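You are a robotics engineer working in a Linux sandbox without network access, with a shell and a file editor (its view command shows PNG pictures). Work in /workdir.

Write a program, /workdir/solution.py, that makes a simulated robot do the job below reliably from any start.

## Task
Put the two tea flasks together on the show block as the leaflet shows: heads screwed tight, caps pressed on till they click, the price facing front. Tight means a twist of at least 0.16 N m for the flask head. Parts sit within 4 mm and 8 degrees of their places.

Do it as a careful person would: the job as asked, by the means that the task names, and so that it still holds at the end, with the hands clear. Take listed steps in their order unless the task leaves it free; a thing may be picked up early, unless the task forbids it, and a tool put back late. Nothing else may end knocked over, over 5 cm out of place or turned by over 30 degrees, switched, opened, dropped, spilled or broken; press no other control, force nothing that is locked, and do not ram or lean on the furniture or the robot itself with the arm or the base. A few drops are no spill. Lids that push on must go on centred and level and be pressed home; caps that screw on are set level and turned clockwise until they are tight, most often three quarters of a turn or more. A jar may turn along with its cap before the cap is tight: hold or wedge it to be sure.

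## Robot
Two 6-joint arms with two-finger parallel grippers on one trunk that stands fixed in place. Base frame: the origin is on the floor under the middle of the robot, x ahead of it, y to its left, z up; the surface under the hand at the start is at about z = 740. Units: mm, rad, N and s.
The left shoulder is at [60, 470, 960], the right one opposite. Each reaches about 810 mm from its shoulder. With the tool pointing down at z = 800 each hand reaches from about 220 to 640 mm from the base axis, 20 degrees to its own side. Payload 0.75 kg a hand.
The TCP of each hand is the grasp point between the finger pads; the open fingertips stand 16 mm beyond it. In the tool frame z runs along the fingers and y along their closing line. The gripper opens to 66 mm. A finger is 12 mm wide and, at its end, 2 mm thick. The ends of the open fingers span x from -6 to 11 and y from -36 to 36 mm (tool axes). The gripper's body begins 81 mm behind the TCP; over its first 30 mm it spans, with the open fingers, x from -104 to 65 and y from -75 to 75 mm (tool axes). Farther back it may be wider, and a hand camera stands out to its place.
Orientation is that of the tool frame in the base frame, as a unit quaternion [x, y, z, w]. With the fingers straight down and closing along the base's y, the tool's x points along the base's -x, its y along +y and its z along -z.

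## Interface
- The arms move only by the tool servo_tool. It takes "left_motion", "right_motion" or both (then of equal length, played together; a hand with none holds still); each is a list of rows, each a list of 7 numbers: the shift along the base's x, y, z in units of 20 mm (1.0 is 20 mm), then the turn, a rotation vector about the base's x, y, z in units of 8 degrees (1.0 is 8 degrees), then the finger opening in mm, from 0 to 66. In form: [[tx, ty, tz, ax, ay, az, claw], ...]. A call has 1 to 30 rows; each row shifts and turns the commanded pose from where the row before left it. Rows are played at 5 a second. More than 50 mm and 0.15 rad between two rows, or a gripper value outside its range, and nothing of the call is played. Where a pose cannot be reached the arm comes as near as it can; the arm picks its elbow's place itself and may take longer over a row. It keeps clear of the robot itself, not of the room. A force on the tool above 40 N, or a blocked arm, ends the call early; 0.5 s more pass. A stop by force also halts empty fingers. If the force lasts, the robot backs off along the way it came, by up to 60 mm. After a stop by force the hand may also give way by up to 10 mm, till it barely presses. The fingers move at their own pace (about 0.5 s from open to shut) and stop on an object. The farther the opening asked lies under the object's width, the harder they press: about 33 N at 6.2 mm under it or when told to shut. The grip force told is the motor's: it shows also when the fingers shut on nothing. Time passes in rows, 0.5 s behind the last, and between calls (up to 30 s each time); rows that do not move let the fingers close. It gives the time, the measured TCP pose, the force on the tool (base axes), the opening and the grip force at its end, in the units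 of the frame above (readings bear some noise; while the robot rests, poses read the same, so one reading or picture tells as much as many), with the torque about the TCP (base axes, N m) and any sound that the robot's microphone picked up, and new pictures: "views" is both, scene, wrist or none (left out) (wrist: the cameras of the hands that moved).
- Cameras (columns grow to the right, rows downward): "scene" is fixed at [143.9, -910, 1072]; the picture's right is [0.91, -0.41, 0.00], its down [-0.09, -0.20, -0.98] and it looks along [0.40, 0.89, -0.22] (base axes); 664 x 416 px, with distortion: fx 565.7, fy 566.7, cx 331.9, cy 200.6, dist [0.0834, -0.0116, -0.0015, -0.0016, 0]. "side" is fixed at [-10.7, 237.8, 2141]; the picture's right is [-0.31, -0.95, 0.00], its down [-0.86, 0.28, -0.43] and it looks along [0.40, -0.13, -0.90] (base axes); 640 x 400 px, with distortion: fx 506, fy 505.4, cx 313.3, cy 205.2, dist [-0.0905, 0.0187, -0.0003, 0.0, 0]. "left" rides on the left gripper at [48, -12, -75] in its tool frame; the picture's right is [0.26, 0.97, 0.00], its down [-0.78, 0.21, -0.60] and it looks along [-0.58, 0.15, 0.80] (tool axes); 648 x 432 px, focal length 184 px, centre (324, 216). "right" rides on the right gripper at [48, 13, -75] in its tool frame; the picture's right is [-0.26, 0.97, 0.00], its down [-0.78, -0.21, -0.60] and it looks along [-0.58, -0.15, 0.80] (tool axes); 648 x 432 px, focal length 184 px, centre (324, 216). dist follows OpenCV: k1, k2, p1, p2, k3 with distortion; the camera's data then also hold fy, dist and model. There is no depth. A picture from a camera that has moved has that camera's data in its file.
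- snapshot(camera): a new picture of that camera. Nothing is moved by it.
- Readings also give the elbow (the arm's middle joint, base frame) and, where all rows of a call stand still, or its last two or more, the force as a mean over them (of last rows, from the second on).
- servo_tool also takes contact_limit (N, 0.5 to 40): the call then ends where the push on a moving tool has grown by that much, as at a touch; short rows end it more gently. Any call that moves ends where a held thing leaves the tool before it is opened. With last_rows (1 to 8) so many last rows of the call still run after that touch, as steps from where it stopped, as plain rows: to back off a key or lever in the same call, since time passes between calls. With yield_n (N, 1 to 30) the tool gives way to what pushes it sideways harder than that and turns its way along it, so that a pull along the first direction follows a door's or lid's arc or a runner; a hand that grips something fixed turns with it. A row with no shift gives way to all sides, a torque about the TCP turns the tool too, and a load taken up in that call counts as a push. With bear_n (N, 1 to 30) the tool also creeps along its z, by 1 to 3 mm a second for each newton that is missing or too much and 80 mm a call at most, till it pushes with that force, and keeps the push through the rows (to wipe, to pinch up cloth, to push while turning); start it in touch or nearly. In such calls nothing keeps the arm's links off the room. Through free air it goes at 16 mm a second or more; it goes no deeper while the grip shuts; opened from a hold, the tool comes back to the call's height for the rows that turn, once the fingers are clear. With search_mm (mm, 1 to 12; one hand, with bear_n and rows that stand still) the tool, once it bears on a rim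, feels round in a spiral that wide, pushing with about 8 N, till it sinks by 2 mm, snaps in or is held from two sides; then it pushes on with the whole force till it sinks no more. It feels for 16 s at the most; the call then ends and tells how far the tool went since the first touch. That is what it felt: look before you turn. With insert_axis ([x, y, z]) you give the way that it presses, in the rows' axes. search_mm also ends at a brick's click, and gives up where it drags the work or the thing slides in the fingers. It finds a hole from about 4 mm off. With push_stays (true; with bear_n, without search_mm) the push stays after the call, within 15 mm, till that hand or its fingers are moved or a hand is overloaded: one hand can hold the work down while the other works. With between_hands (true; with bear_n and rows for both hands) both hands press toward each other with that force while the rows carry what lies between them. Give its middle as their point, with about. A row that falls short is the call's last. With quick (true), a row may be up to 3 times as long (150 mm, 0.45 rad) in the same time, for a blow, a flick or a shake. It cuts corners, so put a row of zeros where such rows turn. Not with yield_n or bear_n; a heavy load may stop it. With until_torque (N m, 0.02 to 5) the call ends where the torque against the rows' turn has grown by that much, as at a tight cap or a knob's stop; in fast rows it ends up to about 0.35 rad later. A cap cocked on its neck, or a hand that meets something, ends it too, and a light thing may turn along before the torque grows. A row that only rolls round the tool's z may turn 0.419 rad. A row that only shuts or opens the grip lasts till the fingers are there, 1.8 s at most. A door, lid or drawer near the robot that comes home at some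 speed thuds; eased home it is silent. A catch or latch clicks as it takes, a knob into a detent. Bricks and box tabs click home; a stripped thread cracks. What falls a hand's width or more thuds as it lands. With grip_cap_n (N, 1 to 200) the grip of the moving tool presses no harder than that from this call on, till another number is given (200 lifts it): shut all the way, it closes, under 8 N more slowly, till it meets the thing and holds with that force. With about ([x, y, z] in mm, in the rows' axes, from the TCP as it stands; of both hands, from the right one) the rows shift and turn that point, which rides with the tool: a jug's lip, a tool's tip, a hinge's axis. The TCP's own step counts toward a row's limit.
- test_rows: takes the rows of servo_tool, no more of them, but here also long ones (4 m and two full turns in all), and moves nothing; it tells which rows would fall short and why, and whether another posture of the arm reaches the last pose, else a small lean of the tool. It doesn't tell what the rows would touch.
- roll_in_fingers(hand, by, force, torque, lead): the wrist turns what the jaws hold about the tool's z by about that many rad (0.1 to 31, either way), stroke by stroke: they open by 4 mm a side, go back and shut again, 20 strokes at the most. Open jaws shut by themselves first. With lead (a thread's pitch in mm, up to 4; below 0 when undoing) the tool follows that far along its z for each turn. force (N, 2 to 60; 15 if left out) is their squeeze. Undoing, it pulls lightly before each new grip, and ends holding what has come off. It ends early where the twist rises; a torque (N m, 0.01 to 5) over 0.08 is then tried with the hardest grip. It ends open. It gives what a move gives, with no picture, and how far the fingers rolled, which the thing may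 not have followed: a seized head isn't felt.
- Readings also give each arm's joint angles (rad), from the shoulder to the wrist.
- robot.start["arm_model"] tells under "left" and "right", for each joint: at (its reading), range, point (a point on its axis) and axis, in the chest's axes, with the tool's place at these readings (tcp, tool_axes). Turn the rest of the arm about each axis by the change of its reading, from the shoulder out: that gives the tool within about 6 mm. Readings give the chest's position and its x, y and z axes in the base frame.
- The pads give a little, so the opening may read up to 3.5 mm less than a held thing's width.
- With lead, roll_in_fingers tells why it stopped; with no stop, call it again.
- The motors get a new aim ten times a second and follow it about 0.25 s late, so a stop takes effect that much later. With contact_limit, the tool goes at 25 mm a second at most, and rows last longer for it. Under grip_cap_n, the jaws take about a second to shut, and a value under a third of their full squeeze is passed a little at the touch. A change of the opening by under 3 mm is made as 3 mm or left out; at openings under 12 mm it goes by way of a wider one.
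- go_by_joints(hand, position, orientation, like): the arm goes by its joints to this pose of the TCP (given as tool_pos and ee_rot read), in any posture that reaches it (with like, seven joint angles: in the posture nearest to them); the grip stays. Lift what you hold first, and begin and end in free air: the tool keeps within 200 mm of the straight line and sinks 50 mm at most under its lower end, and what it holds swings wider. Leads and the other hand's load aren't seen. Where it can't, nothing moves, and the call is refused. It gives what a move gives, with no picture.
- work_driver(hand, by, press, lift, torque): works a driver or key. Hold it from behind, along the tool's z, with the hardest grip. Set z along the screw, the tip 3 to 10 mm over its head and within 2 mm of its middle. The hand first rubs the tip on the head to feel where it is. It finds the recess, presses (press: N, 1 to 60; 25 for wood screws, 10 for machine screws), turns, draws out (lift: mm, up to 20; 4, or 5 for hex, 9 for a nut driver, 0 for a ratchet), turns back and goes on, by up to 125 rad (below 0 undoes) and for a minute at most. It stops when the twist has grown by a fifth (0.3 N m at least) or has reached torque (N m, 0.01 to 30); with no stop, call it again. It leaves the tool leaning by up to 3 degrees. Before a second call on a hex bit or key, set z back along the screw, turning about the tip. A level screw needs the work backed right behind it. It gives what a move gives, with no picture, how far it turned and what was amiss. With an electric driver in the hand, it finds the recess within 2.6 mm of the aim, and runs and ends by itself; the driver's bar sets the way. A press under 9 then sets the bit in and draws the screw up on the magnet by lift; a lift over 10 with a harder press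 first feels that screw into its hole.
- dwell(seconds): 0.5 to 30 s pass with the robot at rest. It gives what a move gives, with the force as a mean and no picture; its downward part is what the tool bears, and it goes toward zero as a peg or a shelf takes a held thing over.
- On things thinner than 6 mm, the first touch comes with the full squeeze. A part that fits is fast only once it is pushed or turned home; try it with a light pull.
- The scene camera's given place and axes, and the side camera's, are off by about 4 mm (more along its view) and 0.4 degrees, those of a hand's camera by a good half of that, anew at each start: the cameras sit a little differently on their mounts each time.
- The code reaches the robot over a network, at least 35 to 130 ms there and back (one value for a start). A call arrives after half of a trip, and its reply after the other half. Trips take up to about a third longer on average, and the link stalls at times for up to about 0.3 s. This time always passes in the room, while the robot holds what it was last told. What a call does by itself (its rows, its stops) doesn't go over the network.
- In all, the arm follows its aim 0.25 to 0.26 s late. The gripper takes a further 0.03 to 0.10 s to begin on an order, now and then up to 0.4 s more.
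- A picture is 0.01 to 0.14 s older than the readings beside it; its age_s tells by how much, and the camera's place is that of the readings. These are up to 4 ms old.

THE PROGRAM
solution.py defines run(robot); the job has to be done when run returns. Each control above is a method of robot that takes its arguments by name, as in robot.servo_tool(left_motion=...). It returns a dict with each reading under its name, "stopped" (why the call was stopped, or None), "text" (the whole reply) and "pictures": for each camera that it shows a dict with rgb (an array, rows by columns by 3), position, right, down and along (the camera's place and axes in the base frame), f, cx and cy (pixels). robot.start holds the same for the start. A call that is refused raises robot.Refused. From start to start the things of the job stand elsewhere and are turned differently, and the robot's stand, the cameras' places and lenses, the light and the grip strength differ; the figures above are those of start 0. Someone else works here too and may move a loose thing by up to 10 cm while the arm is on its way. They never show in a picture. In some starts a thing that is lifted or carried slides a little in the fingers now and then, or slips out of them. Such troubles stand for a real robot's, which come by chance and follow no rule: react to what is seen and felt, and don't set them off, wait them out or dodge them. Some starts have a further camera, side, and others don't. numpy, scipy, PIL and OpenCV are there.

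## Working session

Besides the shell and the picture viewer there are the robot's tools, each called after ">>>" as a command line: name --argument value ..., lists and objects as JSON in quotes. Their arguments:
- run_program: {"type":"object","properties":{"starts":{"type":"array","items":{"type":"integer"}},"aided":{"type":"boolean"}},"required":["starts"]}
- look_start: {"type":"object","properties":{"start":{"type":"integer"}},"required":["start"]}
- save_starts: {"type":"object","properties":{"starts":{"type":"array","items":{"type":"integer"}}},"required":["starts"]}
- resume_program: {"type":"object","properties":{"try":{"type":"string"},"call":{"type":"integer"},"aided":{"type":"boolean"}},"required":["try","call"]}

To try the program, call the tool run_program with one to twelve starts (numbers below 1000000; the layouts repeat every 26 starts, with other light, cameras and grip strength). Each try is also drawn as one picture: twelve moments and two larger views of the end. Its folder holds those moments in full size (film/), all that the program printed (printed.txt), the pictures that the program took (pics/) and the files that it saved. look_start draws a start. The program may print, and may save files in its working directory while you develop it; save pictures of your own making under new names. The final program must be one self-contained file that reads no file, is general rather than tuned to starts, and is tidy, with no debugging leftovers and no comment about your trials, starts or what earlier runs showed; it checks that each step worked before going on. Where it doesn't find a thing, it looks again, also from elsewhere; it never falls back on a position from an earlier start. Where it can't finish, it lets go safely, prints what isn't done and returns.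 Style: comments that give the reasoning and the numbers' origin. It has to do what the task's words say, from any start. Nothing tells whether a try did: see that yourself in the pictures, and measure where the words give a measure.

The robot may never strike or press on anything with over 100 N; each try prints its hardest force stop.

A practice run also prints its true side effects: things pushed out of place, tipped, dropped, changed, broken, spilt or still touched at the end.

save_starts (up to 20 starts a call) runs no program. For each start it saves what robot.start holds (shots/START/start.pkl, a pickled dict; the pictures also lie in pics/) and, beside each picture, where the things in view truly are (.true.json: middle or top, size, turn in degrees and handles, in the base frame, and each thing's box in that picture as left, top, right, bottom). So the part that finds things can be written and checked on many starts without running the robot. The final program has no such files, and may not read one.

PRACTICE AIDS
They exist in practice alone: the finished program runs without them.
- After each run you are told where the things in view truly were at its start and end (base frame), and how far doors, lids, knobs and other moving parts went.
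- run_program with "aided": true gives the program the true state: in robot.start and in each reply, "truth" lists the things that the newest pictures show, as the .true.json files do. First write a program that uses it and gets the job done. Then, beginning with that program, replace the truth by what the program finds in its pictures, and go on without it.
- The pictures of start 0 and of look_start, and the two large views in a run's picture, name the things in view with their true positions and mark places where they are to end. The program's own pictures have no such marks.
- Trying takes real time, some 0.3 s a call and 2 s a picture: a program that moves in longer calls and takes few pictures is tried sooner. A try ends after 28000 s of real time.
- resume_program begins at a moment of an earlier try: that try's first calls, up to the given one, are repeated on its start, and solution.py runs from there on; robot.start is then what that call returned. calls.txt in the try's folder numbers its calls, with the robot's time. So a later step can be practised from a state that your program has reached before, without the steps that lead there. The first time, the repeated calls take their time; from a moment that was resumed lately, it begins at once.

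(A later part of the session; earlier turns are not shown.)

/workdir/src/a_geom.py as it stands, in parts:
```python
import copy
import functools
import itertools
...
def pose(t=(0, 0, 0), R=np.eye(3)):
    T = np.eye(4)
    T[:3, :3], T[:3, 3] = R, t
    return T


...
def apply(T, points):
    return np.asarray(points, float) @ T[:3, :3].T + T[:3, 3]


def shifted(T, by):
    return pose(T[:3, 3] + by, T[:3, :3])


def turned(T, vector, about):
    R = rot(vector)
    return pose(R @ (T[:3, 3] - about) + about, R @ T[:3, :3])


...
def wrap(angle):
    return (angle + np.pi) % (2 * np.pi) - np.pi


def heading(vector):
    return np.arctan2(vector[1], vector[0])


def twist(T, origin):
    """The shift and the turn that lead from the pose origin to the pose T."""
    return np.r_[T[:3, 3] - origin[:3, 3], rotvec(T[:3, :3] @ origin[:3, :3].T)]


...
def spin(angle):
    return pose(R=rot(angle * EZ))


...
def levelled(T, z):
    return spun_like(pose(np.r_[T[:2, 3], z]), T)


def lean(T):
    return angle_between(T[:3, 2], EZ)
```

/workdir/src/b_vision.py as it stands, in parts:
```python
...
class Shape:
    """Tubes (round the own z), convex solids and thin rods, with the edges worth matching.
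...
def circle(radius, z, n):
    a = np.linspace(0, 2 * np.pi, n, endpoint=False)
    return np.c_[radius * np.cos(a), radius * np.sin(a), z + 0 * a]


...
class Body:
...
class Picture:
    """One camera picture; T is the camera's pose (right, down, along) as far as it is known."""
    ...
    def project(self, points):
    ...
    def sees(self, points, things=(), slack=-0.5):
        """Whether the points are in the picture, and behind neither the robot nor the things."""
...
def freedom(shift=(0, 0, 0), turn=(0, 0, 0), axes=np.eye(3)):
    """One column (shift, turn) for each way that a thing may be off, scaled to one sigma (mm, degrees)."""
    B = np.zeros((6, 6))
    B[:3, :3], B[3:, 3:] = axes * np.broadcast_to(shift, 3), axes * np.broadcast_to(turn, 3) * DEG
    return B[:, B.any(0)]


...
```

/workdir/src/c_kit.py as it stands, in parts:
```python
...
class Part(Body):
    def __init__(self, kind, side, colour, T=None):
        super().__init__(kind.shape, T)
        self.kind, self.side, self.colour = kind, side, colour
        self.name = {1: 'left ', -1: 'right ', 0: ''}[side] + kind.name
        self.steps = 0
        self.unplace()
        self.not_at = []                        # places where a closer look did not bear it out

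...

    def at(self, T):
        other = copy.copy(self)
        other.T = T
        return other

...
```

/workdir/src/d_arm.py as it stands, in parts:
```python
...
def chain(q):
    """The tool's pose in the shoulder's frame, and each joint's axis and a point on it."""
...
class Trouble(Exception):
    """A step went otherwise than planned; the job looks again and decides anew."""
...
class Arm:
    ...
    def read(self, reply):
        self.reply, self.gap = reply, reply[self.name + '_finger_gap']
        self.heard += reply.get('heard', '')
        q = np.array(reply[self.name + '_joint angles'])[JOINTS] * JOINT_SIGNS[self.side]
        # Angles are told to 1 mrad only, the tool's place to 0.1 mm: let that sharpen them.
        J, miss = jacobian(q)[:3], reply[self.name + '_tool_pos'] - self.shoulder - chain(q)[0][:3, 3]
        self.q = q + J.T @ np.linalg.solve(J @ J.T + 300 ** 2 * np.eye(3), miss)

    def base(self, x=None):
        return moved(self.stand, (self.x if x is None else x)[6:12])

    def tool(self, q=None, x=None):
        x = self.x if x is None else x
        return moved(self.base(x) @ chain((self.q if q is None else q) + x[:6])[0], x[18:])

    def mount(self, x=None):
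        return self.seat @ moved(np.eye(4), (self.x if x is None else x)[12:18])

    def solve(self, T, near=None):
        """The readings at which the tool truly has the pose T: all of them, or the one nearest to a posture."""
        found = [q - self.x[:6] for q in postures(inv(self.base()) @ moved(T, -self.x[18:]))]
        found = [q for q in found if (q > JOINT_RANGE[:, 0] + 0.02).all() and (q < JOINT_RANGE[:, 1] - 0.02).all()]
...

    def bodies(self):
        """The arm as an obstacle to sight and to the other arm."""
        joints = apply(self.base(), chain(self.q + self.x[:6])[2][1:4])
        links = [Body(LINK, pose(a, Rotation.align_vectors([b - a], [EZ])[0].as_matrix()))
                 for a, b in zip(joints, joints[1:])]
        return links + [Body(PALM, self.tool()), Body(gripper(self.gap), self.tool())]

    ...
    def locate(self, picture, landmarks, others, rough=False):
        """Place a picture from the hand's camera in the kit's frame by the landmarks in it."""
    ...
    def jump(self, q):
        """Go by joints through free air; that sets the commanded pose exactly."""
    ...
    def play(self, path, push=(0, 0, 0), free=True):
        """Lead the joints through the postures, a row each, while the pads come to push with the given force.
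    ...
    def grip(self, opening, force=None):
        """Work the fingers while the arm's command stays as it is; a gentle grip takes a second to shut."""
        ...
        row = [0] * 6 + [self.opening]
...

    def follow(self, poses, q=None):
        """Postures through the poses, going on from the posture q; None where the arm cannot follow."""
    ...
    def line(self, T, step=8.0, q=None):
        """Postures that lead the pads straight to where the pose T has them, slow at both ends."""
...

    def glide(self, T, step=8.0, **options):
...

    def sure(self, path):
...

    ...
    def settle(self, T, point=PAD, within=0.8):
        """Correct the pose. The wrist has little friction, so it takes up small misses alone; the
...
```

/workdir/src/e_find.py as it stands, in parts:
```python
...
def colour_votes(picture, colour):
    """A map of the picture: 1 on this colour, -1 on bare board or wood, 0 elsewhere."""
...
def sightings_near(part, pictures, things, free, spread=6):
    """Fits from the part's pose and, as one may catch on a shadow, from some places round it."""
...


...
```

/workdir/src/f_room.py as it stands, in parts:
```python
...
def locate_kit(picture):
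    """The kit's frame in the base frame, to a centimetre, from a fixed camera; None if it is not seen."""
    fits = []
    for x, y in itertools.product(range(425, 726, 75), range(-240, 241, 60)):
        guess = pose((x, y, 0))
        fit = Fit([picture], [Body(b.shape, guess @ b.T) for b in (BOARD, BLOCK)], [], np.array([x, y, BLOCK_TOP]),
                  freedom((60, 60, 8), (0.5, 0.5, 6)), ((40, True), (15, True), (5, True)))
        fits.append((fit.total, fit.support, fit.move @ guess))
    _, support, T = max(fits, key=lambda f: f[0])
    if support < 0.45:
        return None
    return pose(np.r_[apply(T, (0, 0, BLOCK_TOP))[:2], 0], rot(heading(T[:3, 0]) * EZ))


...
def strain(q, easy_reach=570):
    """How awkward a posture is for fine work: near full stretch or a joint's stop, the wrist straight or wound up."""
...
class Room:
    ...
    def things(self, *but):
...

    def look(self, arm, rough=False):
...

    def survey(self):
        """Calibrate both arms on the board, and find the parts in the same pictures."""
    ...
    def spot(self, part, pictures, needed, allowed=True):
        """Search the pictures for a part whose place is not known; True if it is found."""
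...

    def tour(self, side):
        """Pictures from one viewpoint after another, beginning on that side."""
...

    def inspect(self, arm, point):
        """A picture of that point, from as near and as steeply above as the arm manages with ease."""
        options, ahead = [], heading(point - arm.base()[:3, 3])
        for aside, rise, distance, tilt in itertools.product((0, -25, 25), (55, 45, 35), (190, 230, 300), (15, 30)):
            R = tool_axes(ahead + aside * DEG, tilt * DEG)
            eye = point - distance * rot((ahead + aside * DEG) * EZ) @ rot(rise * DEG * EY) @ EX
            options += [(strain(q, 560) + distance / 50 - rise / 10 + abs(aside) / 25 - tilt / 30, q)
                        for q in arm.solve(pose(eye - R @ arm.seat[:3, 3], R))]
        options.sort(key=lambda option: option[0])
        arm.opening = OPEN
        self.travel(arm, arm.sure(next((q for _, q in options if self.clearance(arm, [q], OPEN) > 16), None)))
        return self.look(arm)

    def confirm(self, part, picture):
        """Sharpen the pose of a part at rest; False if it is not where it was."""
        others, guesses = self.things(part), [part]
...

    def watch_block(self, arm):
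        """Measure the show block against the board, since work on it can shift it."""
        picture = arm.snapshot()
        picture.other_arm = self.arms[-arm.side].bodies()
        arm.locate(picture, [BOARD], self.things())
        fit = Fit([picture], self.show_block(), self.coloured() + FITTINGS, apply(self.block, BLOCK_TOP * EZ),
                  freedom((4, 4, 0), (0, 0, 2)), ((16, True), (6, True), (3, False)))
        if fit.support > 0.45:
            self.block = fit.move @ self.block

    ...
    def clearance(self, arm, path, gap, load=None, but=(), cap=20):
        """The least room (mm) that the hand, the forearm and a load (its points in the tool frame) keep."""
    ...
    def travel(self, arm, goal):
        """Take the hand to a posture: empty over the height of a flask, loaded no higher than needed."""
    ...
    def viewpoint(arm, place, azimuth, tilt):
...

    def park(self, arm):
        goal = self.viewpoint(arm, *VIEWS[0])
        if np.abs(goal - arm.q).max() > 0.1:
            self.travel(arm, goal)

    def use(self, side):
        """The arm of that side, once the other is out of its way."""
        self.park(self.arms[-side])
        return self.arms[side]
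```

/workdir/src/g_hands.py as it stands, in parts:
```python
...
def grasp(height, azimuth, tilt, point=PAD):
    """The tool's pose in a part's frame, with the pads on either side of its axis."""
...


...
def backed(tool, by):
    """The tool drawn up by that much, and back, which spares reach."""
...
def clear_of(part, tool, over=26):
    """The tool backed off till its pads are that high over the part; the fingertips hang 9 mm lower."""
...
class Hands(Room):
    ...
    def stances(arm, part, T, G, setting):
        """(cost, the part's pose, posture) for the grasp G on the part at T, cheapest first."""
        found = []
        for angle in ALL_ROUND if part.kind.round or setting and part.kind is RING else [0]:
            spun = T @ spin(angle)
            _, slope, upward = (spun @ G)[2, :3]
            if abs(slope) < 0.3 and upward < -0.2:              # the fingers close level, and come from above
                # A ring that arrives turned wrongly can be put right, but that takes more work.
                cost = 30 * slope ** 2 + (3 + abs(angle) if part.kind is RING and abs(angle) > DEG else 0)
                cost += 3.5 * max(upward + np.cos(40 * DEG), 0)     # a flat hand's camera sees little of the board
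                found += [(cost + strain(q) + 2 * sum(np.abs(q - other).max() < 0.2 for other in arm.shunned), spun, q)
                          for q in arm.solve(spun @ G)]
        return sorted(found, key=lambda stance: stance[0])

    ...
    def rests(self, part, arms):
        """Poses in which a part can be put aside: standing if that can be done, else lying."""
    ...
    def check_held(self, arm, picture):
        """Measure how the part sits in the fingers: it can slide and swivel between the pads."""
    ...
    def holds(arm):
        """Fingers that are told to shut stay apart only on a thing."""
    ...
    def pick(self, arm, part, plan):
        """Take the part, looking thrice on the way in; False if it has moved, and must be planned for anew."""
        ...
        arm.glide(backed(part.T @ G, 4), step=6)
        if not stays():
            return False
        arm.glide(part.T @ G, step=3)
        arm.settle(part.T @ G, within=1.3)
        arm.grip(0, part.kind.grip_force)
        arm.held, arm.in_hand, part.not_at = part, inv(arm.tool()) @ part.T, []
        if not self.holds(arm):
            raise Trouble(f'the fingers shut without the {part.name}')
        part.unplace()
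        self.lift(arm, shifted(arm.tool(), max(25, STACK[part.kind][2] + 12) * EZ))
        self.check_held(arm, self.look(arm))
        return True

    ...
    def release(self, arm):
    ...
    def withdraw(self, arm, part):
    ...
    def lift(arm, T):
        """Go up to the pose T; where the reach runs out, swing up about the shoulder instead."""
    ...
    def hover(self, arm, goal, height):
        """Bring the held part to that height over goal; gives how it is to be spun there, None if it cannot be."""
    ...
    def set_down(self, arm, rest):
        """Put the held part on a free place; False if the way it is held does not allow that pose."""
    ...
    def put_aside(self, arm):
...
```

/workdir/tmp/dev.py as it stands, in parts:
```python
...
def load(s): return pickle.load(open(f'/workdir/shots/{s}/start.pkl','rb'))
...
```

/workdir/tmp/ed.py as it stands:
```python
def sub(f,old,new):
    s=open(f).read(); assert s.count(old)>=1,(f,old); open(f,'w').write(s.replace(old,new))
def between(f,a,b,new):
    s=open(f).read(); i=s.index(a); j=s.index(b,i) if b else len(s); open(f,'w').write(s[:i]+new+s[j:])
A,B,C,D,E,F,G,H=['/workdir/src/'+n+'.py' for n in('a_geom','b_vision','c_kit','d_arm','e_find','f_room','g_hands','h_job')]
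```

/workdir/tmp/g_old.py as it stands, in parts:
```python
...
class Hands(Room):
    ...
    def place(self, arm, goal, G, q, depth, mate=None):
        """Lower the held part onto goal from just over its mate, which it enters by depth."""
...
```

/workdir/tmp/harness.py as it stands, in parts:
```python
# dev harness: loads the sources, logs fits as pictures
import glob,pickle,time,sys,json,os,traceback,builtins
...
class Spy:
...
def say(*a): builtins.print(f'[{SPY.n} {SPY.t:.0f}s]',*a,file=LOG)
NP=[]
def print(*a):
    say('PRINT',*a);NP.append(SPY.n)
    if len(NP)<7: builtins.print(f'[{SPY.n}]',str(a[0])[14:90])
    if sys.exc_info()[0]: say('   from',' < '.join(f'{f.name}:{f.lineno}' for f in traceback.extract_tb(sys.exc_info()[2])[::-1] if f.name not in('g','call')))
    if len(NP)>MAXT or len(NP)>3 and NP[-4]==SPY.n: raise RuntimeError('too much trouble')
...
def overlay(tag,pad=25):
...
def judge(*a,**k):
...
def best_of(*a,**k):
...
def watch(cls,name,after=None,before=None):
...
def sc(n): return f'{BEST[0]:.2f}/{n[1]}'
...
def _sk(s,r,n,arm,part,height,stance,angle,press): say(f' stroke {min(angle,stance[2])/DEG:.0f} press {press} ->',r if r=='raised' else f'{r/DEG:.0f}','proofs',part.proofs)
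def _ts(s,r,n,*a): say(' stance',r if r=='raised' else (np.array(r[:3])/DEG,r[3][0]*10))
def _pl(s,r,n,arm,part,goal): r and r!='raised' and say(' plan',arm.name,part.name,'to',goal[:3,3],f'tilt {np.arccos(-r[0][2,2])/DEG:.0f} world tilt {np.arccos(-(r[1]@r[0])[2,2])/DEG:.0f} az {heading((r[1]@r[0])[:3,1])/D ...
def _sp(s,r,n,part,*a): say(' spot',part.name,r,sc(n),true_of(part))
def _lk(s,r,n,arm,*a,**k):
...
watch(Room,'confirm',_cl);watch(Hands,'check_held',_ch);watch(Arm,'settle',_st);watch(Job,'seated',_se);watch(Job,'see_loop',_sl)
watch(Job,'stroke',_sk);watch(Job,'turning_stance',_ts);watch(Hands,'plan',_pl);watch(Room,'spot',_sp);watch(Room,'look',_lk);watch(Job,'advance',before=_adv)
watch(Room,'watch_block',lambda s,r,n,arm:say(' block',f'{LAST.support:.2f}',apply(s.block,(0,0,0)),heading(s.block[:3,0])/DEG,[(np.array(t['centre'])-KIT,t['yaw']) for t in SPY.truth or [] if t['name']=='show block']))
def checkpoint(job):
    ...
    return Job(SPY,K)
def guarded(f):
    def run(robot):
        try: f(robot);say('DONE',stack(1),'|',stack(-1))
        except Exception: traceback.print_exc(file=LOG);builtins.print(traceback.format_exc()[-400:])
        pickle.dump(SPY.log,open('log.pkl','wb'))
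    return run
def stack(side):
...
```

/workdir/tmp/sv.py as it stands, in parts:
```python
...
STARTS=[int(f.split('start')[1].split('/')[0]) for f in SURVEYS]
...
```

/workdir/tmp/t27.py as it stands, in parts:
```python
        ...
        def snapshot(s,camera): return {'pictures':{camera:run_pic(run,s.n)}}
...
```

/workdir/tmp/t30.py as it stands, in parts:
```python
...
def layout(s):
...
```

```bash
cd /workdir; cat > src/h_job.py <<'EOF'


# ----------------------------------------------------------------------------
# The job.
# ----------------------------------------------------------------------------
FINGERTIPS = np.array([9.0, 0.0, 16.0])     # the corner of the shut fingers that touches first when they lean
TURNING_HEIGHT = {FLASK: 130.5, HEAD: 14.0}     # of the pads; on a flask they take the neck, above the ring
HIDDEN = 55 * DEG                           # a loop this near to pointing away from the camera is behind its flask


class Job(Hands):
    def mate(self, part):
        return self.parts.get((STACK[part.kind][0], part.side))

    def goal(self, part):
        """Where the part belongs, by where its mate stands now. Loops point straight outward."""
        mate, height = self.mate(part), STACK[part.kind][1] - part.sunk
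        foot = mate.T[:3, 3] if mate else apply(self.block, SEATS.get(part.side, SLOT))
        return pose(foot + height * EZ, self.block[:3, :3]) @ spin(part.side * np.pi / 2)

    # -- putting a part in its place -------------------------------------------

    def find(self, part):
        """Look for a part whose whereabouts are not known; it may be in its place after all."""
        pictures = []
        for picture in self.tour(part.side or 1):
            pictures.append(picture)
            part.T = self.goal(part)
            if self.seated(part, picture, FOUND) or part.T is not None or self.spot(part, pictures[-4:], FOUND):
                return
        if not self.spot(part, pictures, LIKELY):
            part.not_at = []
            raise Trouble(f'the {part.name} is nowhere to be seen')

    def check_placed(self, arm, part, picture):
        """Sharpen the pose of a part in its place. Where one camera misses it, the other hand's has a look."""
        if self.confirm(part, picture):
            return
        other = self.arms[-arm.side]
        there = self.confirm(part, self.inspect(other, part.middle))
        self.park(other)
        if not there:
            for lost in [part] + [p for p in self.parts.values() if p.placed and self.mate(p) is part]:
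                lost.T, lost.placed, lost.finished = None, False, False
            raise Trouble(f'the {part.name} is not in its place')

    def fetch(self, part):
        """Take the part so that it can go to its place, or else move it to where it can be taken so."""
        goal = self.goal(part)
        own = min(self.arms.values(), key=lambda arm: np.linalg.norm(arm.base()[:3, 3] - goal[:3, 3]))
        arms = [own, self.arms[-own.side]]
        for arm in arms[:1] if part.side else arms:
            plan = self.plan(self.use(arm.side), part, goal)
            if plan:
                self.pick(arm, part, plan)
                return

        def detours():
            start = part.T
            for arm in arms:
                for rest in self.rests(part, [own, arm]):
                    plan = self.plan(arm, part, rest)
                    part.T = rest
                    onward = plan and self.plan(own, part, goal)
                    part.T = start
                    if onward:
                        yield 1 / (plan[0] + onward[0]), (arm, plan, rest)

        _, detour = best_of(detours(), 1 / 3)
        if detour is None:
            part.not_at.append(part.middle[:2])     # it may have been something else that was taken for it
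            part.T = None
            raise Trouble(f'the {part.name} cannot be taken where it lies')
        arm, plan, rest = detour
        if self.pick(self.use(arm.side), part, plan) and not self.set_down(arm, rest):
            self.put_aside(arm)

    def insert(self, arm):
        """Lower the held part into or onto its mate, by sight of both, and see that it sits."""
        part = arm.held
        mate, depth = self.mate(part), STACK[part.kind][2]
        spun = self.hover(arm, self.goal(part), depth + 25)
        if spun is None:
            return self.put_aside(arm)

        def aim(height):
            return shifted(self.goal(part) @ spun, height * EZ) @ inv(arm.in_hand)

        def measure():
            picture = self.look(arm)
            self.check_held(arm, picture)
            if mate:
                self.check_placed(arm, mate, picture)

        def left_to_go():
            return apply(arm.tool(), arm.in_hand[:3, 3])[2] - self.goal(part)[2, 3]

        def lower(height, wiggle=0):
            T = shifted(arm.tool(), (height - left_to_go()) * EZ)
            arm.glide(T, step=3, free=False)
            if wiggle:
                arm.play(arm.sure(arm.follow([shifted(T, by) for by in circle(wiggle, 0, 12)] + [T] * 2)), free=False)

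        def enters(height):
            # The joints are so soft that a part which lands on the rim presses with a few newtons only.
            for wiggle in (0, 1.5, 3):
                lower(height, wiggle)
                self.check_held(arm, self.look(arm))
                if left_to_go() < max(height, 0) + 3:
                    return True
            return False

        measure()
        arm.glide(aim(depth + 6), step=5)
        for _ in range(3):
            measure()
            if arm.near(aim(depth + 6), arm.in_hand[:3, 3], 0.9):
                break
            arm.settle(aim(depth + 6), arm.in_hand[:3, 3], 0.7)
        if not enters(depth - 8) or depth > 8 and part.kind is not STRAINER and not enters(-1.5):
            raise Trouble(f'the {part.name} does not go in')
        if part.kind is STRAINER:
            lower(2.5)          # the fingers on its rim meet the neck, so it slides the last bit by itself
        self.release(arm)
        part.T = self.goal(part) @ spun
        if not self.seated(part, self.look(arm)):
            raise Trouble(f'the {part.name} does not sit right')

    def seated(self, part, picture, needed=0.35):
        """Whether the part is level, centred and down on its mate; if not, it is to be taken up again."""
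        goal = self.goal(part)
        free = freedom((1.5, 1.5, 1.5), (2, 2, 0 if part.kind.round else 4))
        score, T = best_of(sightings_near(part, [picture], self.things(part), free, 4))
        off = T[:3, 3] - goal[:3, 3] if score > needed else None
        sits = off is not None and np.hypot(*off[:2]) < 3.7 and abs(off[2]) < 3 and lean(T) < 5 * DEG
        part.T = levelled(T, goal[2, 3]) if sits else None if off is None else T
        part.placed, part.finished = sits, sits and part.kind not in (RING, HEAD, CAP)
        return sits

    # -- turning ---------------------------------------------------------------

    def turning_stance(self, arm, part, span, reach):
        """(tilt, middle azimuth, span, postures) for strokes about the part's axis. Friction in a stretched
        arm reads as force and would trip the 40 N stop, so a wrist that is to press keeps within less reach."""
        foot, options = pose(part.T[:3, 3]), []
        ahead = heading(foot[:3, 3] - arm.base()[:3, 3])
        for tilt, aside, share in itertools.product(range(35, 81, 5), (0, -12, 12, -24, 24), (1, 0.7, 0.45)):
            poses = [foot @ grasp(TURNING_HEIGHT[part.kind], ahead + aside * DEG + a * share * span, tilt * DEG)
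                     for a in np.linspace(0.5, -0.5, 9)]
            for path in filter(None, (arm.follow(poses, q) for q in arm.solve(poses[0]))):
                cost = max(strain(q, reach) + arm.dislike(q) for q in path) + 6 * (1 - share) + abs(aside) / 24
                options.append((cost, (tilt * DEG, ahead + aside * DEG, share * span, path)))
        for _, stance in sorted(options, key=lambda option: option[0]):
            if self.clearance(arm, stance[3][::2], OPEN, cap=5) > 1.5:
                return stance
        raise Trouble(f'the {arm.name} hand cannot turn the {part.name}')

    def reach_round(self, arm, part, T, q):
        """Bring the open hand to the pose T at the part: round its axis if it is there already."""
        arm.opening = OPEN
        near = np.linalg.norm(apply(arm.tool(), PAD) - apply(T, PAD)) < 15
        path = arm.line(T, 20) if near else None
        if path and np.abs(path[-1] - q).max() < 0.5:
            arm.play(path)
        else:
            self.withdraw(arm, part)
            self.travel(arm, arm.sure(arm.solve(clear_of(part, T), q)))
            before = part.T
            self.check_placed(arm, part, self.look(arm))
            T = shifted(T, part.T[:3, 3] - before[:3, 3])
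            arm.settle(clear_of(part, T), within=2)
            arm.glide(T)
        arm.settle(T, within=1.5)

    def stroke(self, arm, part, stance, angle, press):
        """Grip, turn clockwise by that angle while pressing down, and let go; gives the turn made."""
        tilt, middle, span, path = stance
        foot = part.T[:3, 3]
        self.reach_round(arm, part, pose(foot) @ grasp(TURNING_HEIGHT[part.kind], middle + angle / 2, tilt),
                         path[round((1 - angle / span) * 4)])
        arm.grip(0, 30)
        if arm.gap < 30:
            raise Trouble(f'the fingers shut without the {part.name}')
        start, foot = arm.tool(), part.T[:3, 3]
        # The flask has play on the block; a small shift with each stroke works it to the middle of its seat.
        centring = (apply(self.block, SEATS[part.side]) - foot).clip(-0.7, 0.7) * [1, 1, 0]
        end = shifted(turned(start, -angle * EZ, foot), centring)
        if press:
            arm.play([arm.q] * (2 + press // 5), -press * EZ, free=False)
        arm.glide(end, step=16, push=-press * EZ, free=False)
        if press:
            arm.play([arm.sure(arm.solve(end, arm.q))] * 3, free=False)
        arm.grip(OPEN)
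        return -twist(arm.tool(), start)[5]

    def turn(self, arm, part, stance, angle, press):
        """Turn the part clockwise in even strokes, and draw back; gives the turn made."""
        span, made = stance[2], 0
        for strokes_left in range(int(abs(angle) / span + 0.95) or 1, 0, -1):
            step = self.stroke(arm, part, stance, np.clip((angle - made) / strokes_left, -span, span), press)
            made += step
            if press:
                part.sink_to(min(part.sunk + PITCH * step / (2 * np.pi), HEAD_TRAVEL))
            self.check_placed(arm, part, self.look(arm))
        self.withdraw(arm, part)
        return made

    def see_loop(self, ring, picture):
        """Measure where the ring's loop points. If it is not seen it is behind the flask, and is taken to be
        at the clockwise end of that stretch, so that no turn overshoots."""
        self.confirm(self.mate(ring), picture)
        loop, others = Part(LOOP, 0, 'yellow'), self.things(ring)
        foot = self.goal(ring)[:3, 3]
        poses = [pose(foot) @ spin(a * DEG) for a in range(0, 360, 4)]
        points = np.vstack([apply(T, LOOP.inside[:40]) for T in poses])
        yellow = picture.at(colour_votes(picture, 'yellow'), picture.project(points)) > 0.3
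        votes = (np.where(yellow, 1, -0.5) * picture.sees(points, others)).reshape(len(poses), -1).sum(1)
        others.append(Body(Shape(tubes=RING.shape.tubes), poses[0]))
        score, T = best_of(judge(loop.at(poses[k]), [picture], others, freedom((0.7, 0.7, 0.7), (0, 0, 4)), foot)
                           for k in np.argsort(-votes)[:4] if votes[k] > 8)
        ring.T = pose(foot) @ spin(heading(T[:3, 0]) if score > 0.35 else heading(foot - picture.eye) - HIDDEN)
        return score > 0.35

    def loop_error(self, ring):
        """How far the loop has to turn clockwise to point outward."""
        return wrap(heading(ring.T[:3, 0]) - heading(self.goal(ring)[:3, 0]))

    def point_loop(self, arm, ring):
        """Turn the flask, and the ring with it, till the loop points outward: by the neck while that is bare,
        else by the head, and then hardly backward, so as not to undo it."""
        head, stance, seen = self.parts[HEAD, ring.side], None, True
        handle, back = (head, 12 * DEG) if head.placed else (self.mate(ring), np.pi)
        for _ in range(7):
            if seen and abs(self.loop_error(ring)) < 3.5 * DEG:
                return
            stance = stance or self.turning_stance(arm, handle, 60 * DEG, 572)
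            self.turn(arm, handle, stance, (self.loop_error(ring) + back) % (2 * np.pi) - back, 0)
            seen = self.see_loop(ring, self.inspect(arm, ring.middle))
        raise Trouble(f'the {ring.name} does not follow its flask')

    def depth_seen(self, head, picture):
        """How far the head has sunk on its flask; None if the picture does not tell."""
        top = self.mate(head).T[:3, 3] + STACK[HEAD][1] * EZ
        score, T = best_of((judge(head.at(pose(top - share * HEAD_TRAVEL * EZ)), [picture], self.things(head),
                                  freedom((0.4, 0.4, 2), (0.3, 0.3, 0))) for share in (1, 0.5, 0)), 1)
        return top[2] - T[2, 3] if score > 0.35 else None

    def screw(self, arm, head):
        """Screw the head tight, then go on turning, flask and all, till the loop points outward again.

        The other hand cannot reach this seat to hold the flask, so the turning hand wedges it down.
        The flask then slips on its boot at about 0.055 N m + 8.8 mm times the press: 14 N hold it
        while the head runs down, and a loop that follows the hand under 20 N or more shows that the
        head has borne over 0.23 N m.
        """
        ring, mark = self.parts[RING, head.side], None
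        wide, narrow = self.turning_stance(arm, head, 60 * DEG, 555), self.turning_stance(arm, head, 26 * DEG, 548)
        for _ in range(10):
            if head.tight:
                return self.point_loop(arm, ring)
            if mark is None:                    # run the head down, or bring the loop round into sight
                turn = self.turn(arm, head, wide, 2 * np.pi * max((HEAD_TRAVEL - head.sunk) / PITCH, 1 / 3), 14)
            else:                               # after a setback, keep farther from the force stop
                turn = self.turn(arm, head, narrow, 52 * DEG, max(24 - 2 * len(arm.shunned), 20))
            picture = self.inspect(arm, ring.middle)
            seen, depth = self.see_loop(ring, picture), self.depth_seen(head, picture)
            if depth is not None and depth < 2.7:
                head.sink_to(max(depth, 0))
                head.placed, mark = depth > 1.2, None
                if not head.placed:
                    raise Trouble(f'the thread of the {head.name} has not taken')
                continue
            loop = heading(ring.T[:3, 0])
            # Over two strokes, a share of 0.68 means that the flask followed all through the second.
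            head.tight = seen and mark is not None and wrap(mark - loop) > 0.68 * turn > 20 * DEG
            in_sight_for = (loop - heading(ring.middle - picture.eye) - HIDDEN) % (2 * np.pi)
            mark = loop if seen and in_sight_for > 55 * DEG else None
        raise Trouble(f'the {head.name} does not get tight')

    # -- pressing --------------------------------------------------------------

    def click(self, arm, cap):
        """Press the cap's middle with the shut fingertips, harder and harder, till it is heard to click."""
        if cap.sunk:
            return
        ahead = heading(cap.T[:3, 3] - arm.base()[:3, 3])

        def touch(azimuth, tilt, over):
            return pose(cap.T[:3, 3]) @ grasp(CAP.height + over, azimuth, tilt, FINGERTIPS)

        def clicked():
            return 'snap' in arm.heard or 'click' in arm.heard

        stances = [(strain(q, 548) + arm.dislike(q) + tilt / 20, ahead + aside * DEG, tilt * DEG, q)
                   for tilt in range(30, 71, 5) for aside in (0, -15, 15, -30, 30)
                   for q in arm.solve(touch(ahead + aside * DEG, tilt * DEG, 0))]
        _, azimuth, tilt, q = arm.sure(min(stances, key=lambda stance: stance[0], default=None))
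        arm.opening = OPEN
        self.travel(arm, arm.sure(arm.solve(touch(azimuth, tilt, 22), q)))
        self.check_placed(arm, cap, self.look(arm))
        arm.grip(0, 30)
        # The 40 N stop acts a quarter of a second late, so a brisk push gets some 20 N further.
        for forces, rows in ((range(12, 41, 4), 2), ([48], 5), ([62], 5)):
            arm.glide(touch(azimuth, tilt, 4))
            arm.settle(touch(azimuth, tilt, 4), FINGERTIPS, 0.8)
            arm.heard = ''
            with contextlib.suppress(Stopped):
                arm.glide(touch(azimuth, tilt, -1), step=3, free=False)
                q = arm.q
                for force in forces:
                    if not clicked():
                        arm.play([q] * rows, -force * EZ, free=False)
                arm.play([q] * 4, free=False)
            if clicked():
                cap.sink_to(CAP_TRAVEL)
            arm.glide(touch(azimuth, tilt, 22))
            if cap.sunk:
                return arm.grip(OPEN)
        raise Trouble(f'the {cap.name} does not click')

    # -- the whole of it -------------------------------------------------------

    def advance(self, part):
        holder = next((arm for arm in self.arms.values() if arm.held), None)
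        if holder and holder.held is not part:
            self.put_aside(holder)
        elif holder:
            self.insert(holder)
        elif part.T is None:
            self.find(part)
        elif not part.placed:
            if part.kind is SIGN:               # its slot has little play, so the block is measured anew
                self.inspect(self.use(1), self.goal(part)[:3, 3])
            self.fetch(part)
        else:
            {RING: self.point_loop, HEAD: self.screw, CAP: self.click}[part.kind](self.use(part.side), part)
            part.finished = True

    def review(self):
        """Look the finished display over; True if the later work has left the earlier as it was."""
        for side in (1, -1):
            arm, ring = self.use(side), self.parts[RING, side]
            picture = self.inspect(arm, ring.middle)
            ring.finished = self.see_loop(ring, picture) and abs(self.loop_error(ring)) < 5.5 * DEG
            for key in ((CAP, side), (SIGN, 0)):
                self.check_placed(arm, self.parts[key], picture)
        self.park(arm)
        return not self.undone()

    def undone(self):
        return [part for part in self.parts.values() if not part.finished]

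    def recover(self):
        """Get the hands into free air after a setback, and forget the place of what has left the fingers."""
        for arm in self.arms.values():
            arm.shunned.append(arm.q)
            if arm.held and not self.holds(arm):
                arm.held.T, arm.held = None, None
            if arm.held:
                if self.clearance(arm, [arm.q], arm.gap, apply(arm.in_hand, arm.held.kind.skin)) < 10:
                    self.lift(arm, shifted(arm.tool(), (STACK[arm.held.kind][2] + 12) * EZ))
            elif not self.parked(arm):
                arm.grip(OPEN)
                self.lift(arm, backed(arm.tool(), 45))
                self.park(arm)
                arm.jump(self.viewpoint(arm, *VIEWS[0]))    # makes the commanded pose certain again

    def work(self):
        """Do the parts in the leaflet's order. A part takes three steps at most when all goes well."""
        upset, steps = False, collections.Counter()
        while True:
            part = next(iter(self.undone()), None)
            steps[part] += 1
            if steps[part] > 20:
                raise Trouble(f'the {part.name if part else "last look"} failed again and again')
            try:
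                if upset:
                    self.recover()
                if part:
                    self.advance(part)
                elif self.review():
                    return
                upset = False
            except Trouble as trouble:
                print(f'Trying again: {trouble}.')
                upset = True
            if part and part.finished:
                for arm in self.arms.values():
                    arm.shunned = []

    def let_go(self):
        """Set down what is held and get the hands clear, as far as that can be done."""
        with contextlib.suppress(Trouble):
            self.recover()
        for arm in self.arms.values():
            with contextlib.suppress(Trouble):
                if arm.held:
                    self.put_aside(arm)
                self.park(arm)


def overviews(robot):
    """Pictures that may show the whole kit: those of the start, then new ones."""
    cameras = [name for name in ('scene', 'side', 'left', 'right') if name in robot.start['pictures']]
    yield from (robot.start['pictures'][name] for name in cameras)
    yield from (robot.snapshot(camera=name)['pictures'][name] for name in cameras)


def begin(robot):
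    """A job whose arms are calibrated on the kit; None if the kit is not found."""
    for overview in overviews(robot):
        try:
            job = Job(robot, locate_kit(Picture(overview)))
            job.survey()
            return job
        except Trouble as trouble:
            print(f'Looking again: {trouble}.')
    return None


def run(robot):
    job = begin(robot)
    if job is None:
        print('Nothing is done: the kit was not found.')
        return
    try:
        job.work()
        print('Done: both flasks and the price sign stand on the show block.')
    except Trouble as trouble:
        job.let_go()
        print(f'Given up: {trouble}. Not done: {", ".join(part.name for part in job.undone()) or "that look"}.')
EOF
cat > tmp/e1.py <<'EOF'
exec(open('/workdir/tmp/ed.py').read())
sub(A,"import copy\n","import collections\nimport contextlib\nimport copy\n")
sub(C,"        self.steps = 0\n","")
sub(C,"    def at(self, T):","    def sink_to(self, depth):\n        self.T, self.sunk = shifted(self.T, (self.sunk - depth) * EZ), depth\n\n    def at(self, T):")
sub(D,"    def bodies(self):",'''    def dislike(self, q):
        """The cost of a posture for being like those that have just given trouble."""
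        return 2 * sum(np.abs(q - other).max() < 0.2 for other in self.shunned)

    def bodies(self):''')
sub(G,"""                found += [(cost + strain(q) + 2 * sum(np.abs(q - other).max() < 0.2 for other in arm.shunned), spun, q)
                          for q in arm.solve(spun @ G)]
""","""                found += [(cost + strain(q) + arm.dislike(q), spun, q) for q in arm.solve(spun @ G)]
""")
sub(F,"to a centimetre, from a fixed camera; None if it is not seen.","to a centimetre or two.")
sub(F,"""    if support < 0.45:
        return None
""","""    if support < 0.45:
        raise Trouble('the board with the show block is not made out')
""")
sub(F,"""        self.travel(arm, arm.sure(next((q for _, q in options if self.clearance(arm, [q], OPEN) > 16), None)))
        return self.look(arm)
""","""        self.travel(arm, arm.sure(next((q for _, q in options if self.clearance(arm, [q], OPEN) > 16), None)))
        picture = self.look(arm)
        self.watch_block(arm, picture)
        return picture
""")
sub(F,"A picture of that point, from","A picture of that point on the block, from")
between(F,"    def watch_block(self, arm):","        arm.locate(picture, [BOARD], self.things())",'''    def watch_block(self, arm, picture):
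        """Measure the show block against the board, since work on it can shift it."""
''')
between(F,"    def park(self, arm):","    def use(self, side):",'''    def parked(self, arm):
        return np.abs(self.viewpoint(arm, *VIEWS[0]) - arm.q).max() < 0.1

    def park(self, arm):
        if not self.parked(arm):
            self.travel(arm, self.viewpoint(arm, *VIEWS[0]))

''')
EOF
python3 tmp/e1.py; cat tmp/t27.py; cat tmp/t30.py; grep -n "proofs\|\.steps" tmp/harness.py src/*.py
```

```text
# offline replay of a look: run, checkpoint, snapshot call
exec(open('/workdir/tmp/dev.py').read())
def job_at(run,ck,n=None):
    d=glob.glob(f'/workdir/runs/{run}*')[0]
    st=pickle.load(open(f'{d}/ck/{ck}.pkl','rb'));log=pickle.load(open(d+'/log.pkl','rb'))
    class R:
        Refused=KeyError
        start=load(0)
        def snapshot(s,camera): return {'pictures':{camera:run_pic(run,s.n)}}
    r=R();job=Job(r,np.eye(4));by={p.name:p for p in job.parts.values()}
    for nm,dd in st['parts'].items(): vars(by[nm]).update(dd)
    job.platform.T=st['platform'];job.block=st['block']
    for k,dd in st['arms'].items(): vars(job.arms[k]).update(dd);job.arms[k].held=by.get(dd['held'])
    def goto(n):
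        r.n=n;last=[x for m,name,k,x in log if m<n and name!='snapshot'][-1]
        for a in job.arms.values(): a.read(last)
        job.truth=[x for m,name,k,x in log if m<=n and x.get('truth')][-1]['truth'] if any(x.get('truth') for m,name,k,x in log) else None
    job.goto=goto;job.KIT=st['KIT']
    if n: goto(n)
    return job
if __name__=='__main__' and sys.argv[0].endswith('t27.py'):
    job=job_at('022_start26',64,66);arm=job.arms[-1]
    print(np.sqrt(np.diag(arm.P))/Arm.DOUBT, arm.x/Arm.DOUBT)
    x,P=arm.x.copy(),arm.P.copy();ims=[]
    for stages in (((6,True),(3,False)),((14,True),(6,True),(3,False)),((20,True),(8,True),(3,False)),((12,False),(6,False),(3,False))):
        arm.x,arm.P=x.copy(),P.copy()
        p=arm.snapshot();arm.x[18:],arm.P[18:],arm.P[:,18:]=0,0,0;arm.P[18:,18:]=np.diag(arm.DOUBT[18:]**2)
        t0=arm.tool()
        f=arm.learn(p,lambda x:arm.tool(p.q,x)@arm.mount(x),[BOARD]+job.show_block(),job.coloured()+FITTINGS,stages)
        print(stages,f.support,f.count,f.a,twist(arm.tool(),t0)*[1,1,1,57,57,57],np.sqrt(np.diag(f.covariance)))
        ims.append(show(p,[BOARD]+job.show_block(),job.coloured()+FITTINGS))
    grid(ims,2)
exec(open('/workdir/tmp/sv.py').read())
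class R:
    Refused=KeyError
def layout(s):
    pics,th,K=survey(s); R.start=load(s%26); job=Job(R,pose(K))
    for a in job.arms.values(): a.q=job.viewpoint(a,*VIEWS[0]); a.gap=66
    for k,side,c,t in th:
        p=job.parts[k,side]
        if t['tilt']>45:
            sc,p.T=search(p,[x for x in pics if x.side==side and not x.__setattr__('other_arm',x.other) and not x.__setattr__('board',board_colour(x,[]))],[job.leaflet],[],np.linalg.norm(GRID-c[:2],axis=2)<30)
        else:
            T=restings(k,c[:2]-(10.5*(k is RING),0),pose()); p.T=min(T,key=lambda T:abs(lean(T)/DEG-t['tilt']))
    job.K=K
    fit = max((Fit(pics, [LEAFLET], [], LEAFLET.shape.bounds[0] * [1, 0, 1], freedom((6, 15, 0), (0, 0, 1)),((10, True), (4, True)), (0, start, 0)) for start in (0, -1.3, 1.3)), key=lambda f: f.support);job.leaflet=Body(easel(3),fit.move);print('leaflet',round(fit.support,2),apply(fit.move,(161,0,746)))
    return job
def upto(job,part):
    for p in job.parts.values():
        if p is part: return
        p.T=job.goal(p);p.placed=True
def explain(job,p):
    arm=job.arms[p.side];goal=job.goal(p)
    print('K',job.K,p.name,'middle',p.middle,'axis',p.T[:3,2],'dist',np.linalg.norm(p.middle[:2]-arm.base()[:2,3]),'dir',heading(p.middle-arm.base()[:3,3])/DEG,'goal dist',np.linalg.norm(goal[:2,3]-arm.base()[:2,3]))
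    for G in grasps(p):
        o=[]
        for T,setting in((p.T,False),(goal,True)):
            st=job.stances(arm,p,T,G,setting);b=job.best_stance(arm,p,st)
            o.append((len(st),round(st[0][0],1) if st else None,b and round(b[0],1)))
        print(round(np.arccos(-G[2,2])/DEG),*[' '.join(map(str,x)) for x in o],sep=' | ')
if sys.argv[0].endswith('t30.py'):
    job=layout(41);explain(job,job.parts[BOOT,1])
    for s in (34,36,48,47,50):
        job=layout(s)
        for p in job.parts.values():
            if lean(p.T)>1: a=job.arms[p.side];print(s,job.K,p.name,p.middle,p.T[:3,2],'dist',np.linalg.norm(p.middle[:2]-a.base()[:2,3]).round(),'dir',(heading(p.middle-a.base()[:3,3])/DEG).round(),'axis az',(heading(p.T[:3,2])/DEG).round())
tmp/harness.py:79:def _sk(s,r,n,arm,part,height,stance,angle,press): say(f' stroke {min(angle,stance[2])/DEG:.0f} press {press} ->',r if r=='raised' else f'{r/DEG:.0f}','proofs',part.proofs)
src/b_vision.py:213:        self.points, self.steps, self.owners = points[seen], steps[seen], owners[seen]
src/b_vision.py:230:        signed = self.steps.any(1)[:, None]
src/b_vision.py:231:        strength = np.where(signed, (change * self.steps[:, None]).sum(2), np.linalg.norm(change, axis=2))
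```

```bash
cd /workdir; cat > tmp/e2.py <<'EOF'
exec(open('/workdir/tmp/ed.py').read())
Z='/workdir/tmp/harness.py'
between(Z,"def _sk(","def _ts(","def _sk(s,r,n,arm,part,stance,angle,press): say(f' stroke {angle/DEG:.0f} press {press} ->',r if r=='raised' else f'{r/DEG:.0f}',f'sunk {part.sunk:.1f}','F',round(max([np.linalg.norm(x[3][arm.name+'_contact_force']) for x in SPY.log[-n[0]:] if x[1]!='snapshot'] or [0])),stack(part.side))\ndef _ds(s,r,n,head,*a): overlay('depth');say(' depth',r,sc(n),f'sunk {head.sunk:.1f}',stack(head.side))\ndef _in(s,r,n,arm,point): r!='raised' and say(' inspect',arm.name,r.eye-point,f'{r.support:.2f}')\n")
between(Z,"def _pl(","def _sp(","""def _pl(s,r,n,arm,part,goal): r and r!='raised' and say(' plan',arm.name,part.name,'to',goal[:3,3],f'cost {r[0]:.1f} tilt {np.arccos(-r[1][2,2])/DEG:.0f} world tilt {np.arccos(-(r[2]@r[1])[2,2])/DEG:.0f} az {heading((r[2]@r[1])[:3,1])/DEG-90:.0f}',r[3]*10)
""")
sub(Z,"watch(Job,'stroke',_sk);","watch(Job,'depth_seen',_ds);watch(Room,'inspect',_in);watch(Job,'review',before=lambda s:(checkpoint(s),say('== review')));watch(Job,'stroke',_sk);")
sub(Z,"lambda s,r,n,arm:say(' block'","lambda s,r,n,arm,p:say(' block'")
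between(Z,"def begin(robot):","def guarded(f):","""REAL_RUN=run
def whole(robot):
    global SPY,KIT
    SPY=Spy(robot)
    sg=[t for t in robot.start.get('truth',[]) if t['name']=='price sign']
    KIT=np.array([sg[0]['centre'][0]+147.5,sg[0]['centre'][1],0]) if sg else np.zeros(3)
    REAL_RUN(SPY)
""")
sub(Z,"if len(NP)<7: builtins.print(f'[{SPY.n}]',str(a[0])[14:90])","if len(NP)<7 or 'again' not in a[0]: builtins.print(f'[{SPY.n} {SPY.t:.0f}s]',str(a[0]).replace('Trying again: ','')[:76])")
sub(Z,"pickle.dump(SPY.log,open('log.pkl','wb'))","say('CPU',time.process_time());pickle.dump(SPY.log,open('log.pkl','wb'))")
EOF
python3 tmp/e2.py
cat > solution.py <<'EOF'
exec(open('/workdir/tmp/harness.py').read())
run=guarded(whole)
EOF
cat > tmp/t33.py <<'EOF'
exec(open('/workdir/tmp/t30.py').read().split("if sys.argv")[0])
import time
class Done(Exception): pass
for s in map(int,sys.argv[1:]):
    job=layout(s)
    for p in job.parts.values(): p.T=job.goal(p);p.placed=True
    print(s,job.K)
    def fake_travel(arm,q): raise Done(q)
    for side in (1,-1):
        arm=job.arms[side];ring=job.parts[RING,side];head=job.parts[HEAD,side]
        tr=job.travel;job.travel=fake_travel
        try: job.inspect(arm,ring.middle)
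        except Done as d: q=d.args[0];print('  own',side,(arm.tool(q)@arm.mount())[:3,3]-ring.middle,round(strain(q,560),1))
        o=[]
        for span,reach in((60,555),(26,548)):
            t=time.time();st=job.turning_stance(arm,head,span*DEG,reach);o.append((np.array(st[:3])/DEG,round(max(np.linalg.norm(chain(q)[2][3]) for q in st[3]))))
        print('   ',o,round(time.time()-t,1))
        keep=arm.q;arm.q=st[3][4];other=job.arms[-side]
        for p in (head,job.parts[BOOT,side]):
            try: job.inspect(other,p.middle)
            except Done as d: q=d.args[0];print('  other',(other.tool(q)@other.mount())[:3,3]-p.middle,round(strain(q,560),1))
            except Trouble as t: print('  other',t)
        arm.q=keep;job.travel=tr
EOF
python3 tmp/t33.py 36 41 27; head -30 tmp/sv.py
```

```text
leaflet 0.65 [168.62  15.71 746.  ]
36 [575.5 -50.    0. ]
  own 1 [-122.95  106.46  162.63] 0.0
    [(array([ 80.  , -40.89,  60.  ]), 536), (array([ 80.  , -40.89,  26.  ]), 506)] 0.5
  other [-139.76 -126.34  131.92] 0.0
  other [-127.65 -115.39  245.75] 0.0
  own -1 [-90.22 -61.14 155.64] 0.0
    [(array([35.  , 34.12, 60.  ]), 556), (array([35.  , 34.12, 26.  ]), 542)] 0.6
  other [-165.94  181.25  172.07] 4.5
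  other [-165.94  181.25  172.07] 0.0
leaflet 0.66 [164.3  -20.55 746.  ]
41 [625.5 -50.    0. ]
  own 1 [-147.74  116.92  131.92] 0.1
    [(array([ 80.  , -38.36,  42.  ]), 556), (array([ 80.  , -38.36,  26.  ]), 545)] 0.3
  other [-189.45 -156.52  172.07] 0.0
  other [-145.25 -120.    131.92] 0.0
  own -1 [-114.22  -70.74  134.35] 0.0
    [(array([80.  , 31.77, 60.  ]), 517), (array([80.  , 31.77, 26.  ]), 487)] 0.6
  other the left arm cannot go that way
  other [-173.92  173.62  172.07] 0.7
leaflet 0.71 [160.18  -0.3  746.  ]
27 [575.5 -50.    0. ]
  own 1 [-122.95  106.46  162.63] 0.0
    [(array([ 80.  , -40.89,  60.  ]), 536), (array([ 80.  , -40.89,  26.  ]), 506)] 0.5
  other [-139.76 -126.34  131.92] 0.0
  other [-127.65 -115.39  245.75] 0.0
  own -1 [-90.22 -61.14 155.64] 0.0
    [(array([35.  , 34.12, 60.  ]), 556), (array([35.  , 34.12, 26.  ]), 542)] 0.6
  other [-165.94  181.25  172.07] 4.5
  other [-165.94  181.25  172.07] 0.0
exec(open('/workdir/tmp/dev.py').read())
NAMES={'flask boot':BOOT,'tea flask':FLASK,'carry ring':RING,'tea strainer':STRAINER,'flask head':HEAD,'spout cap':CAP,'price sign':SIGN}
SURVEYS=sorted(glob.glob('/workdir/runs/019_*/survey.pkl')+glob.glob('/workdir/runs/020_*/survey.pkl'),key=lambda f:int(f.split('start')[1].split('/')[0]))
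def survey(s):
    d=pickle.load(open([f for f in SURVEYS if f'start{s}/' in f][0],'rb')); pics=[]
    for v in d['views']:
        p=Picture.__new__(Picture); p.rgb=v['rgb'].astype(np.float32); p.log=np.log(p.rgb+12); p.T=v['T']; p.f=v['f']; p.centre=v['centre']; p.dist=None; p.size=np.array(p.rgb.shape[1::-1])
        side=v['side']; seat=pose((47.7,-12.7*side,-75.45),Rotation.from_euler('ZYX',[90-14.85*side,0,-36.65],degrees=True).as_matrix())
        mount=seat@moved(np.eye(4),v['x'][12:18])
        p.screens=[Body(finger_screen(v['gap']),inv(mount))]; p.side=side
        p.other=[Body(sh,T) for sh,T in zip([LINK,LINK,PALM,gripper(66)],v['other'])]
        p.other_arm=p.other; pics.append(p)
    th=[]
    for t in d['truth']:
        k=NAMES.get(t['name'])
        if k:
            c=np.array(t['centre'])-d['KIT']; th.append((k,0 if k is SIGN else int(np.sign(c[1])),c,t))
    return pics,th,d['KIT']
STARTS=[int(f.split('start')[1].split('/')[0]) for f in SURVEYS]
if __name__=='__main__' and sys.argv[0].endswith('sv.py'):
    pics,th,_=survey(int(sys.argv[1]))
    grid([show(p,gain=1) for p in pics[4*int(sys.argv[2]):][:4]],2)
```

```bash
cd /workdir; sed -i 's/(55, 45, 35), (190, 230, 300), (15, 30)):/(55, 45, 35), (190, 240, 300, 370), (15, 30)):/' src/f_room.py; python3 tmp/t33.py 41 | grep other; grep -n "def load" -A4 tmp/dev.py; ls shots | head -40 | tr '\n' ' '; cat > tmp/t34.py <<'EOF'
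exec(open('/workdir/tmp/dev.py').read())
import time
for s in range(0,26,3):
    st=load(s);o=[]
    for n,d in st['pictures'].items():
        t=time.time()
        try: K=locate_kit(Picture(d));o.append(f'{n} {K[:2,3].round()} {heading(K[:3,0])/DEG:.1f}')
        except Trouble: o.append(n+' none')
    print(s,*o,sep=' | ')
EOF
python3 tmp/t34.py
```

```text
  other [-189.45 -156.52  172.07] 0.0
  other [-151.56 -125.22  137.66] 0.0
  other [-214.5   214.13  212.22] 3.9
  other [-173.92  173.62  172.07] 0.7
4:def load(s): return pickle.load(open(f'/workdir/shots/{s}/start.pkl','rb'))
5-def truth(s):
6-    th={}
7-    for f in glob.glob(f'/workdir/shots/{s}/pics/*.true.json'):
8-        for t in json.load(open(f))['things']: th[(t['name'],tuple(t['centre']))]=t
0 1 10 11 12 13 14 15 16 17 18 19 2 20 21 22 23 24 25 3 4 5 6 7 8 9 0 | scene [570.   5.] 0.1 | right none | left [589.   1.] -2.1 | side [577.  -0.] -0.1
3 | scene [560. -52.] 0.3 | right [579. -52.] 0.9 | left [568. -44.] 1.3 | side [572. -44.] -0.1
6 | scene [574.  56.] 0.2 | right none | left [577.  37.] 0.3 | side [575.  51.] -0.0
9 | scene [573. -63.] -0.3 | right [584. -57.] 2.9 | left none | side [577. -46.] 0.2
12 | scene [572. -45.] -0.1 | right [573. -43.] -2.1 | left [583. -46.] 0.5 | side [579. -53.] 0.2
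15 | scene [617. -55.] -0.2 | right [634. -23.] 2.0 | left none | side [626. -49.] 0.2
18 | scene [569. -49.] 0.2 | right [575. -46.] 3.4 | left [591. -45.] 4.5 | side [581. -52.] -0.0
21 | scene [570.   4.] 0.1 | right [570.  20.] 2.5 | left [577. -26.] -1.6 | side [573.  -2.] 0.1
24 | scene [571.  60.] 0.2 | right [564.  77.] 2.1 | left [589.  51.] 2.9 | side [570.  49.] 0.0
```

```bash
cd /workdir; cat > tmp/mock.py <<'EOF'
# dry run with ideal arms and blind trust in place of vision
exec(open('/workdir/tmp/t30.py').read().split("if sys.argv")[0])
import time
ROWS=[0];STATE={}
def play(s,path,push=(0,0,0),free=True):
    s.q=path[-1];ROWS[0]+=len(path)+2.5
    if np.linalg.norm(push)>20: s.heard='snap'
def grip(s,opening,force=None): s.opening=opening;s.gap=opening or 58;ROWS[0]+=6
Arm.play=play;Arm.grip=grip;Arm.jump=lambda s,q:play(s,[q])
class P: pass
def look(s,arm,rough=False): p=P();p.eye=(arm.tool()@arm.mount())[:3,3];STATE['pics']=STATE.get('pics',0)+1;return p
Room.look=look;Room.confirm=lambda s,p,pic:True;Hands.check_held=lambda s,a,p:None;Room.watch_block=lambda s,a,p:None
def seated(s,part,picture,needed=0):
    part.placed,part.finished=True,part.kind not in(RING,HEAD,CAP)
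    if part.kind is RING: STATE[part.side]=heading(part.T[:3,0])
    return True
Job.seated=seated;Job.depth_seen=lambda s,h,p:h.sunk
def see_loop(s,ring,p):
    far=heading(ring.middle-p.eye);seen=abs(wrap(STATE[ring.side]-far))>HIDDEN
    ring.T=pose(ring.T[:3,3])@spin(STATE[ring.side] if seen else far-HIDDEN);return seen
Job.see_loop=see_loop
_s=Job.stroke
def stroke(s,arm,part,stance,angle,press):
    r=_s(s,arm,part,stance,angle,press);STATE['strokes']=STATE.get('strokes',0)+1
    if not press or part.sunk>4.3: STATE[part.side]-=r
    return r
Job.stroke=stroke
for s in map(int,sys.argv[1:]):
    job=layout(s);ROWS[0]=0;STATE.clear();t=time.time()
    job.work();print(s,'robot s',ROWS[0]/5,STATE['pics'],'pics',STATE['strokes'],'strokes','cpu',round(time.time()-t));job.let_go()
EOF
python3 tmp/mock.py 36 41 27 34; cat src/[a-z]_*.py > tmp/all.py; python3 -m pyflakes tmp/all.py; python3 -c "
exec(open('tmp/sv.py').read().split('if __name__')[0]);print(STARTS)"
```

```text
leaflet 0.65 [168.62  15.71 746.  ]
36 robot s 942.4 169 pics 34 strokes cpu 87
leaflet 0.66 [164.3  -20.55 746.  ]
41 robot s 1020.9 176 pics 42 strokes cpu 30
leaflet 0.71 [160.18  -0.3  746.  ]
27 robot s 897.8 164 pics 34 strokes cpu 30
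leaflet 0.76 [160.52  -0.36 746.  ]
34 robot s 939.8 169 pics 34 strokes cpu 83
[26, 27, 28, 29, 30, 31, 32, 33, 34, 35, 36, 37, 38, 39, 40, 41, 42, 43, 44, 45, 46, 47, 48, 50]
python3.13: No module named pyflakes
```

```bash
cd /workdir; rm -rf src_bak_028; cp -r src src_bak_028
```

```text
(no output)
```

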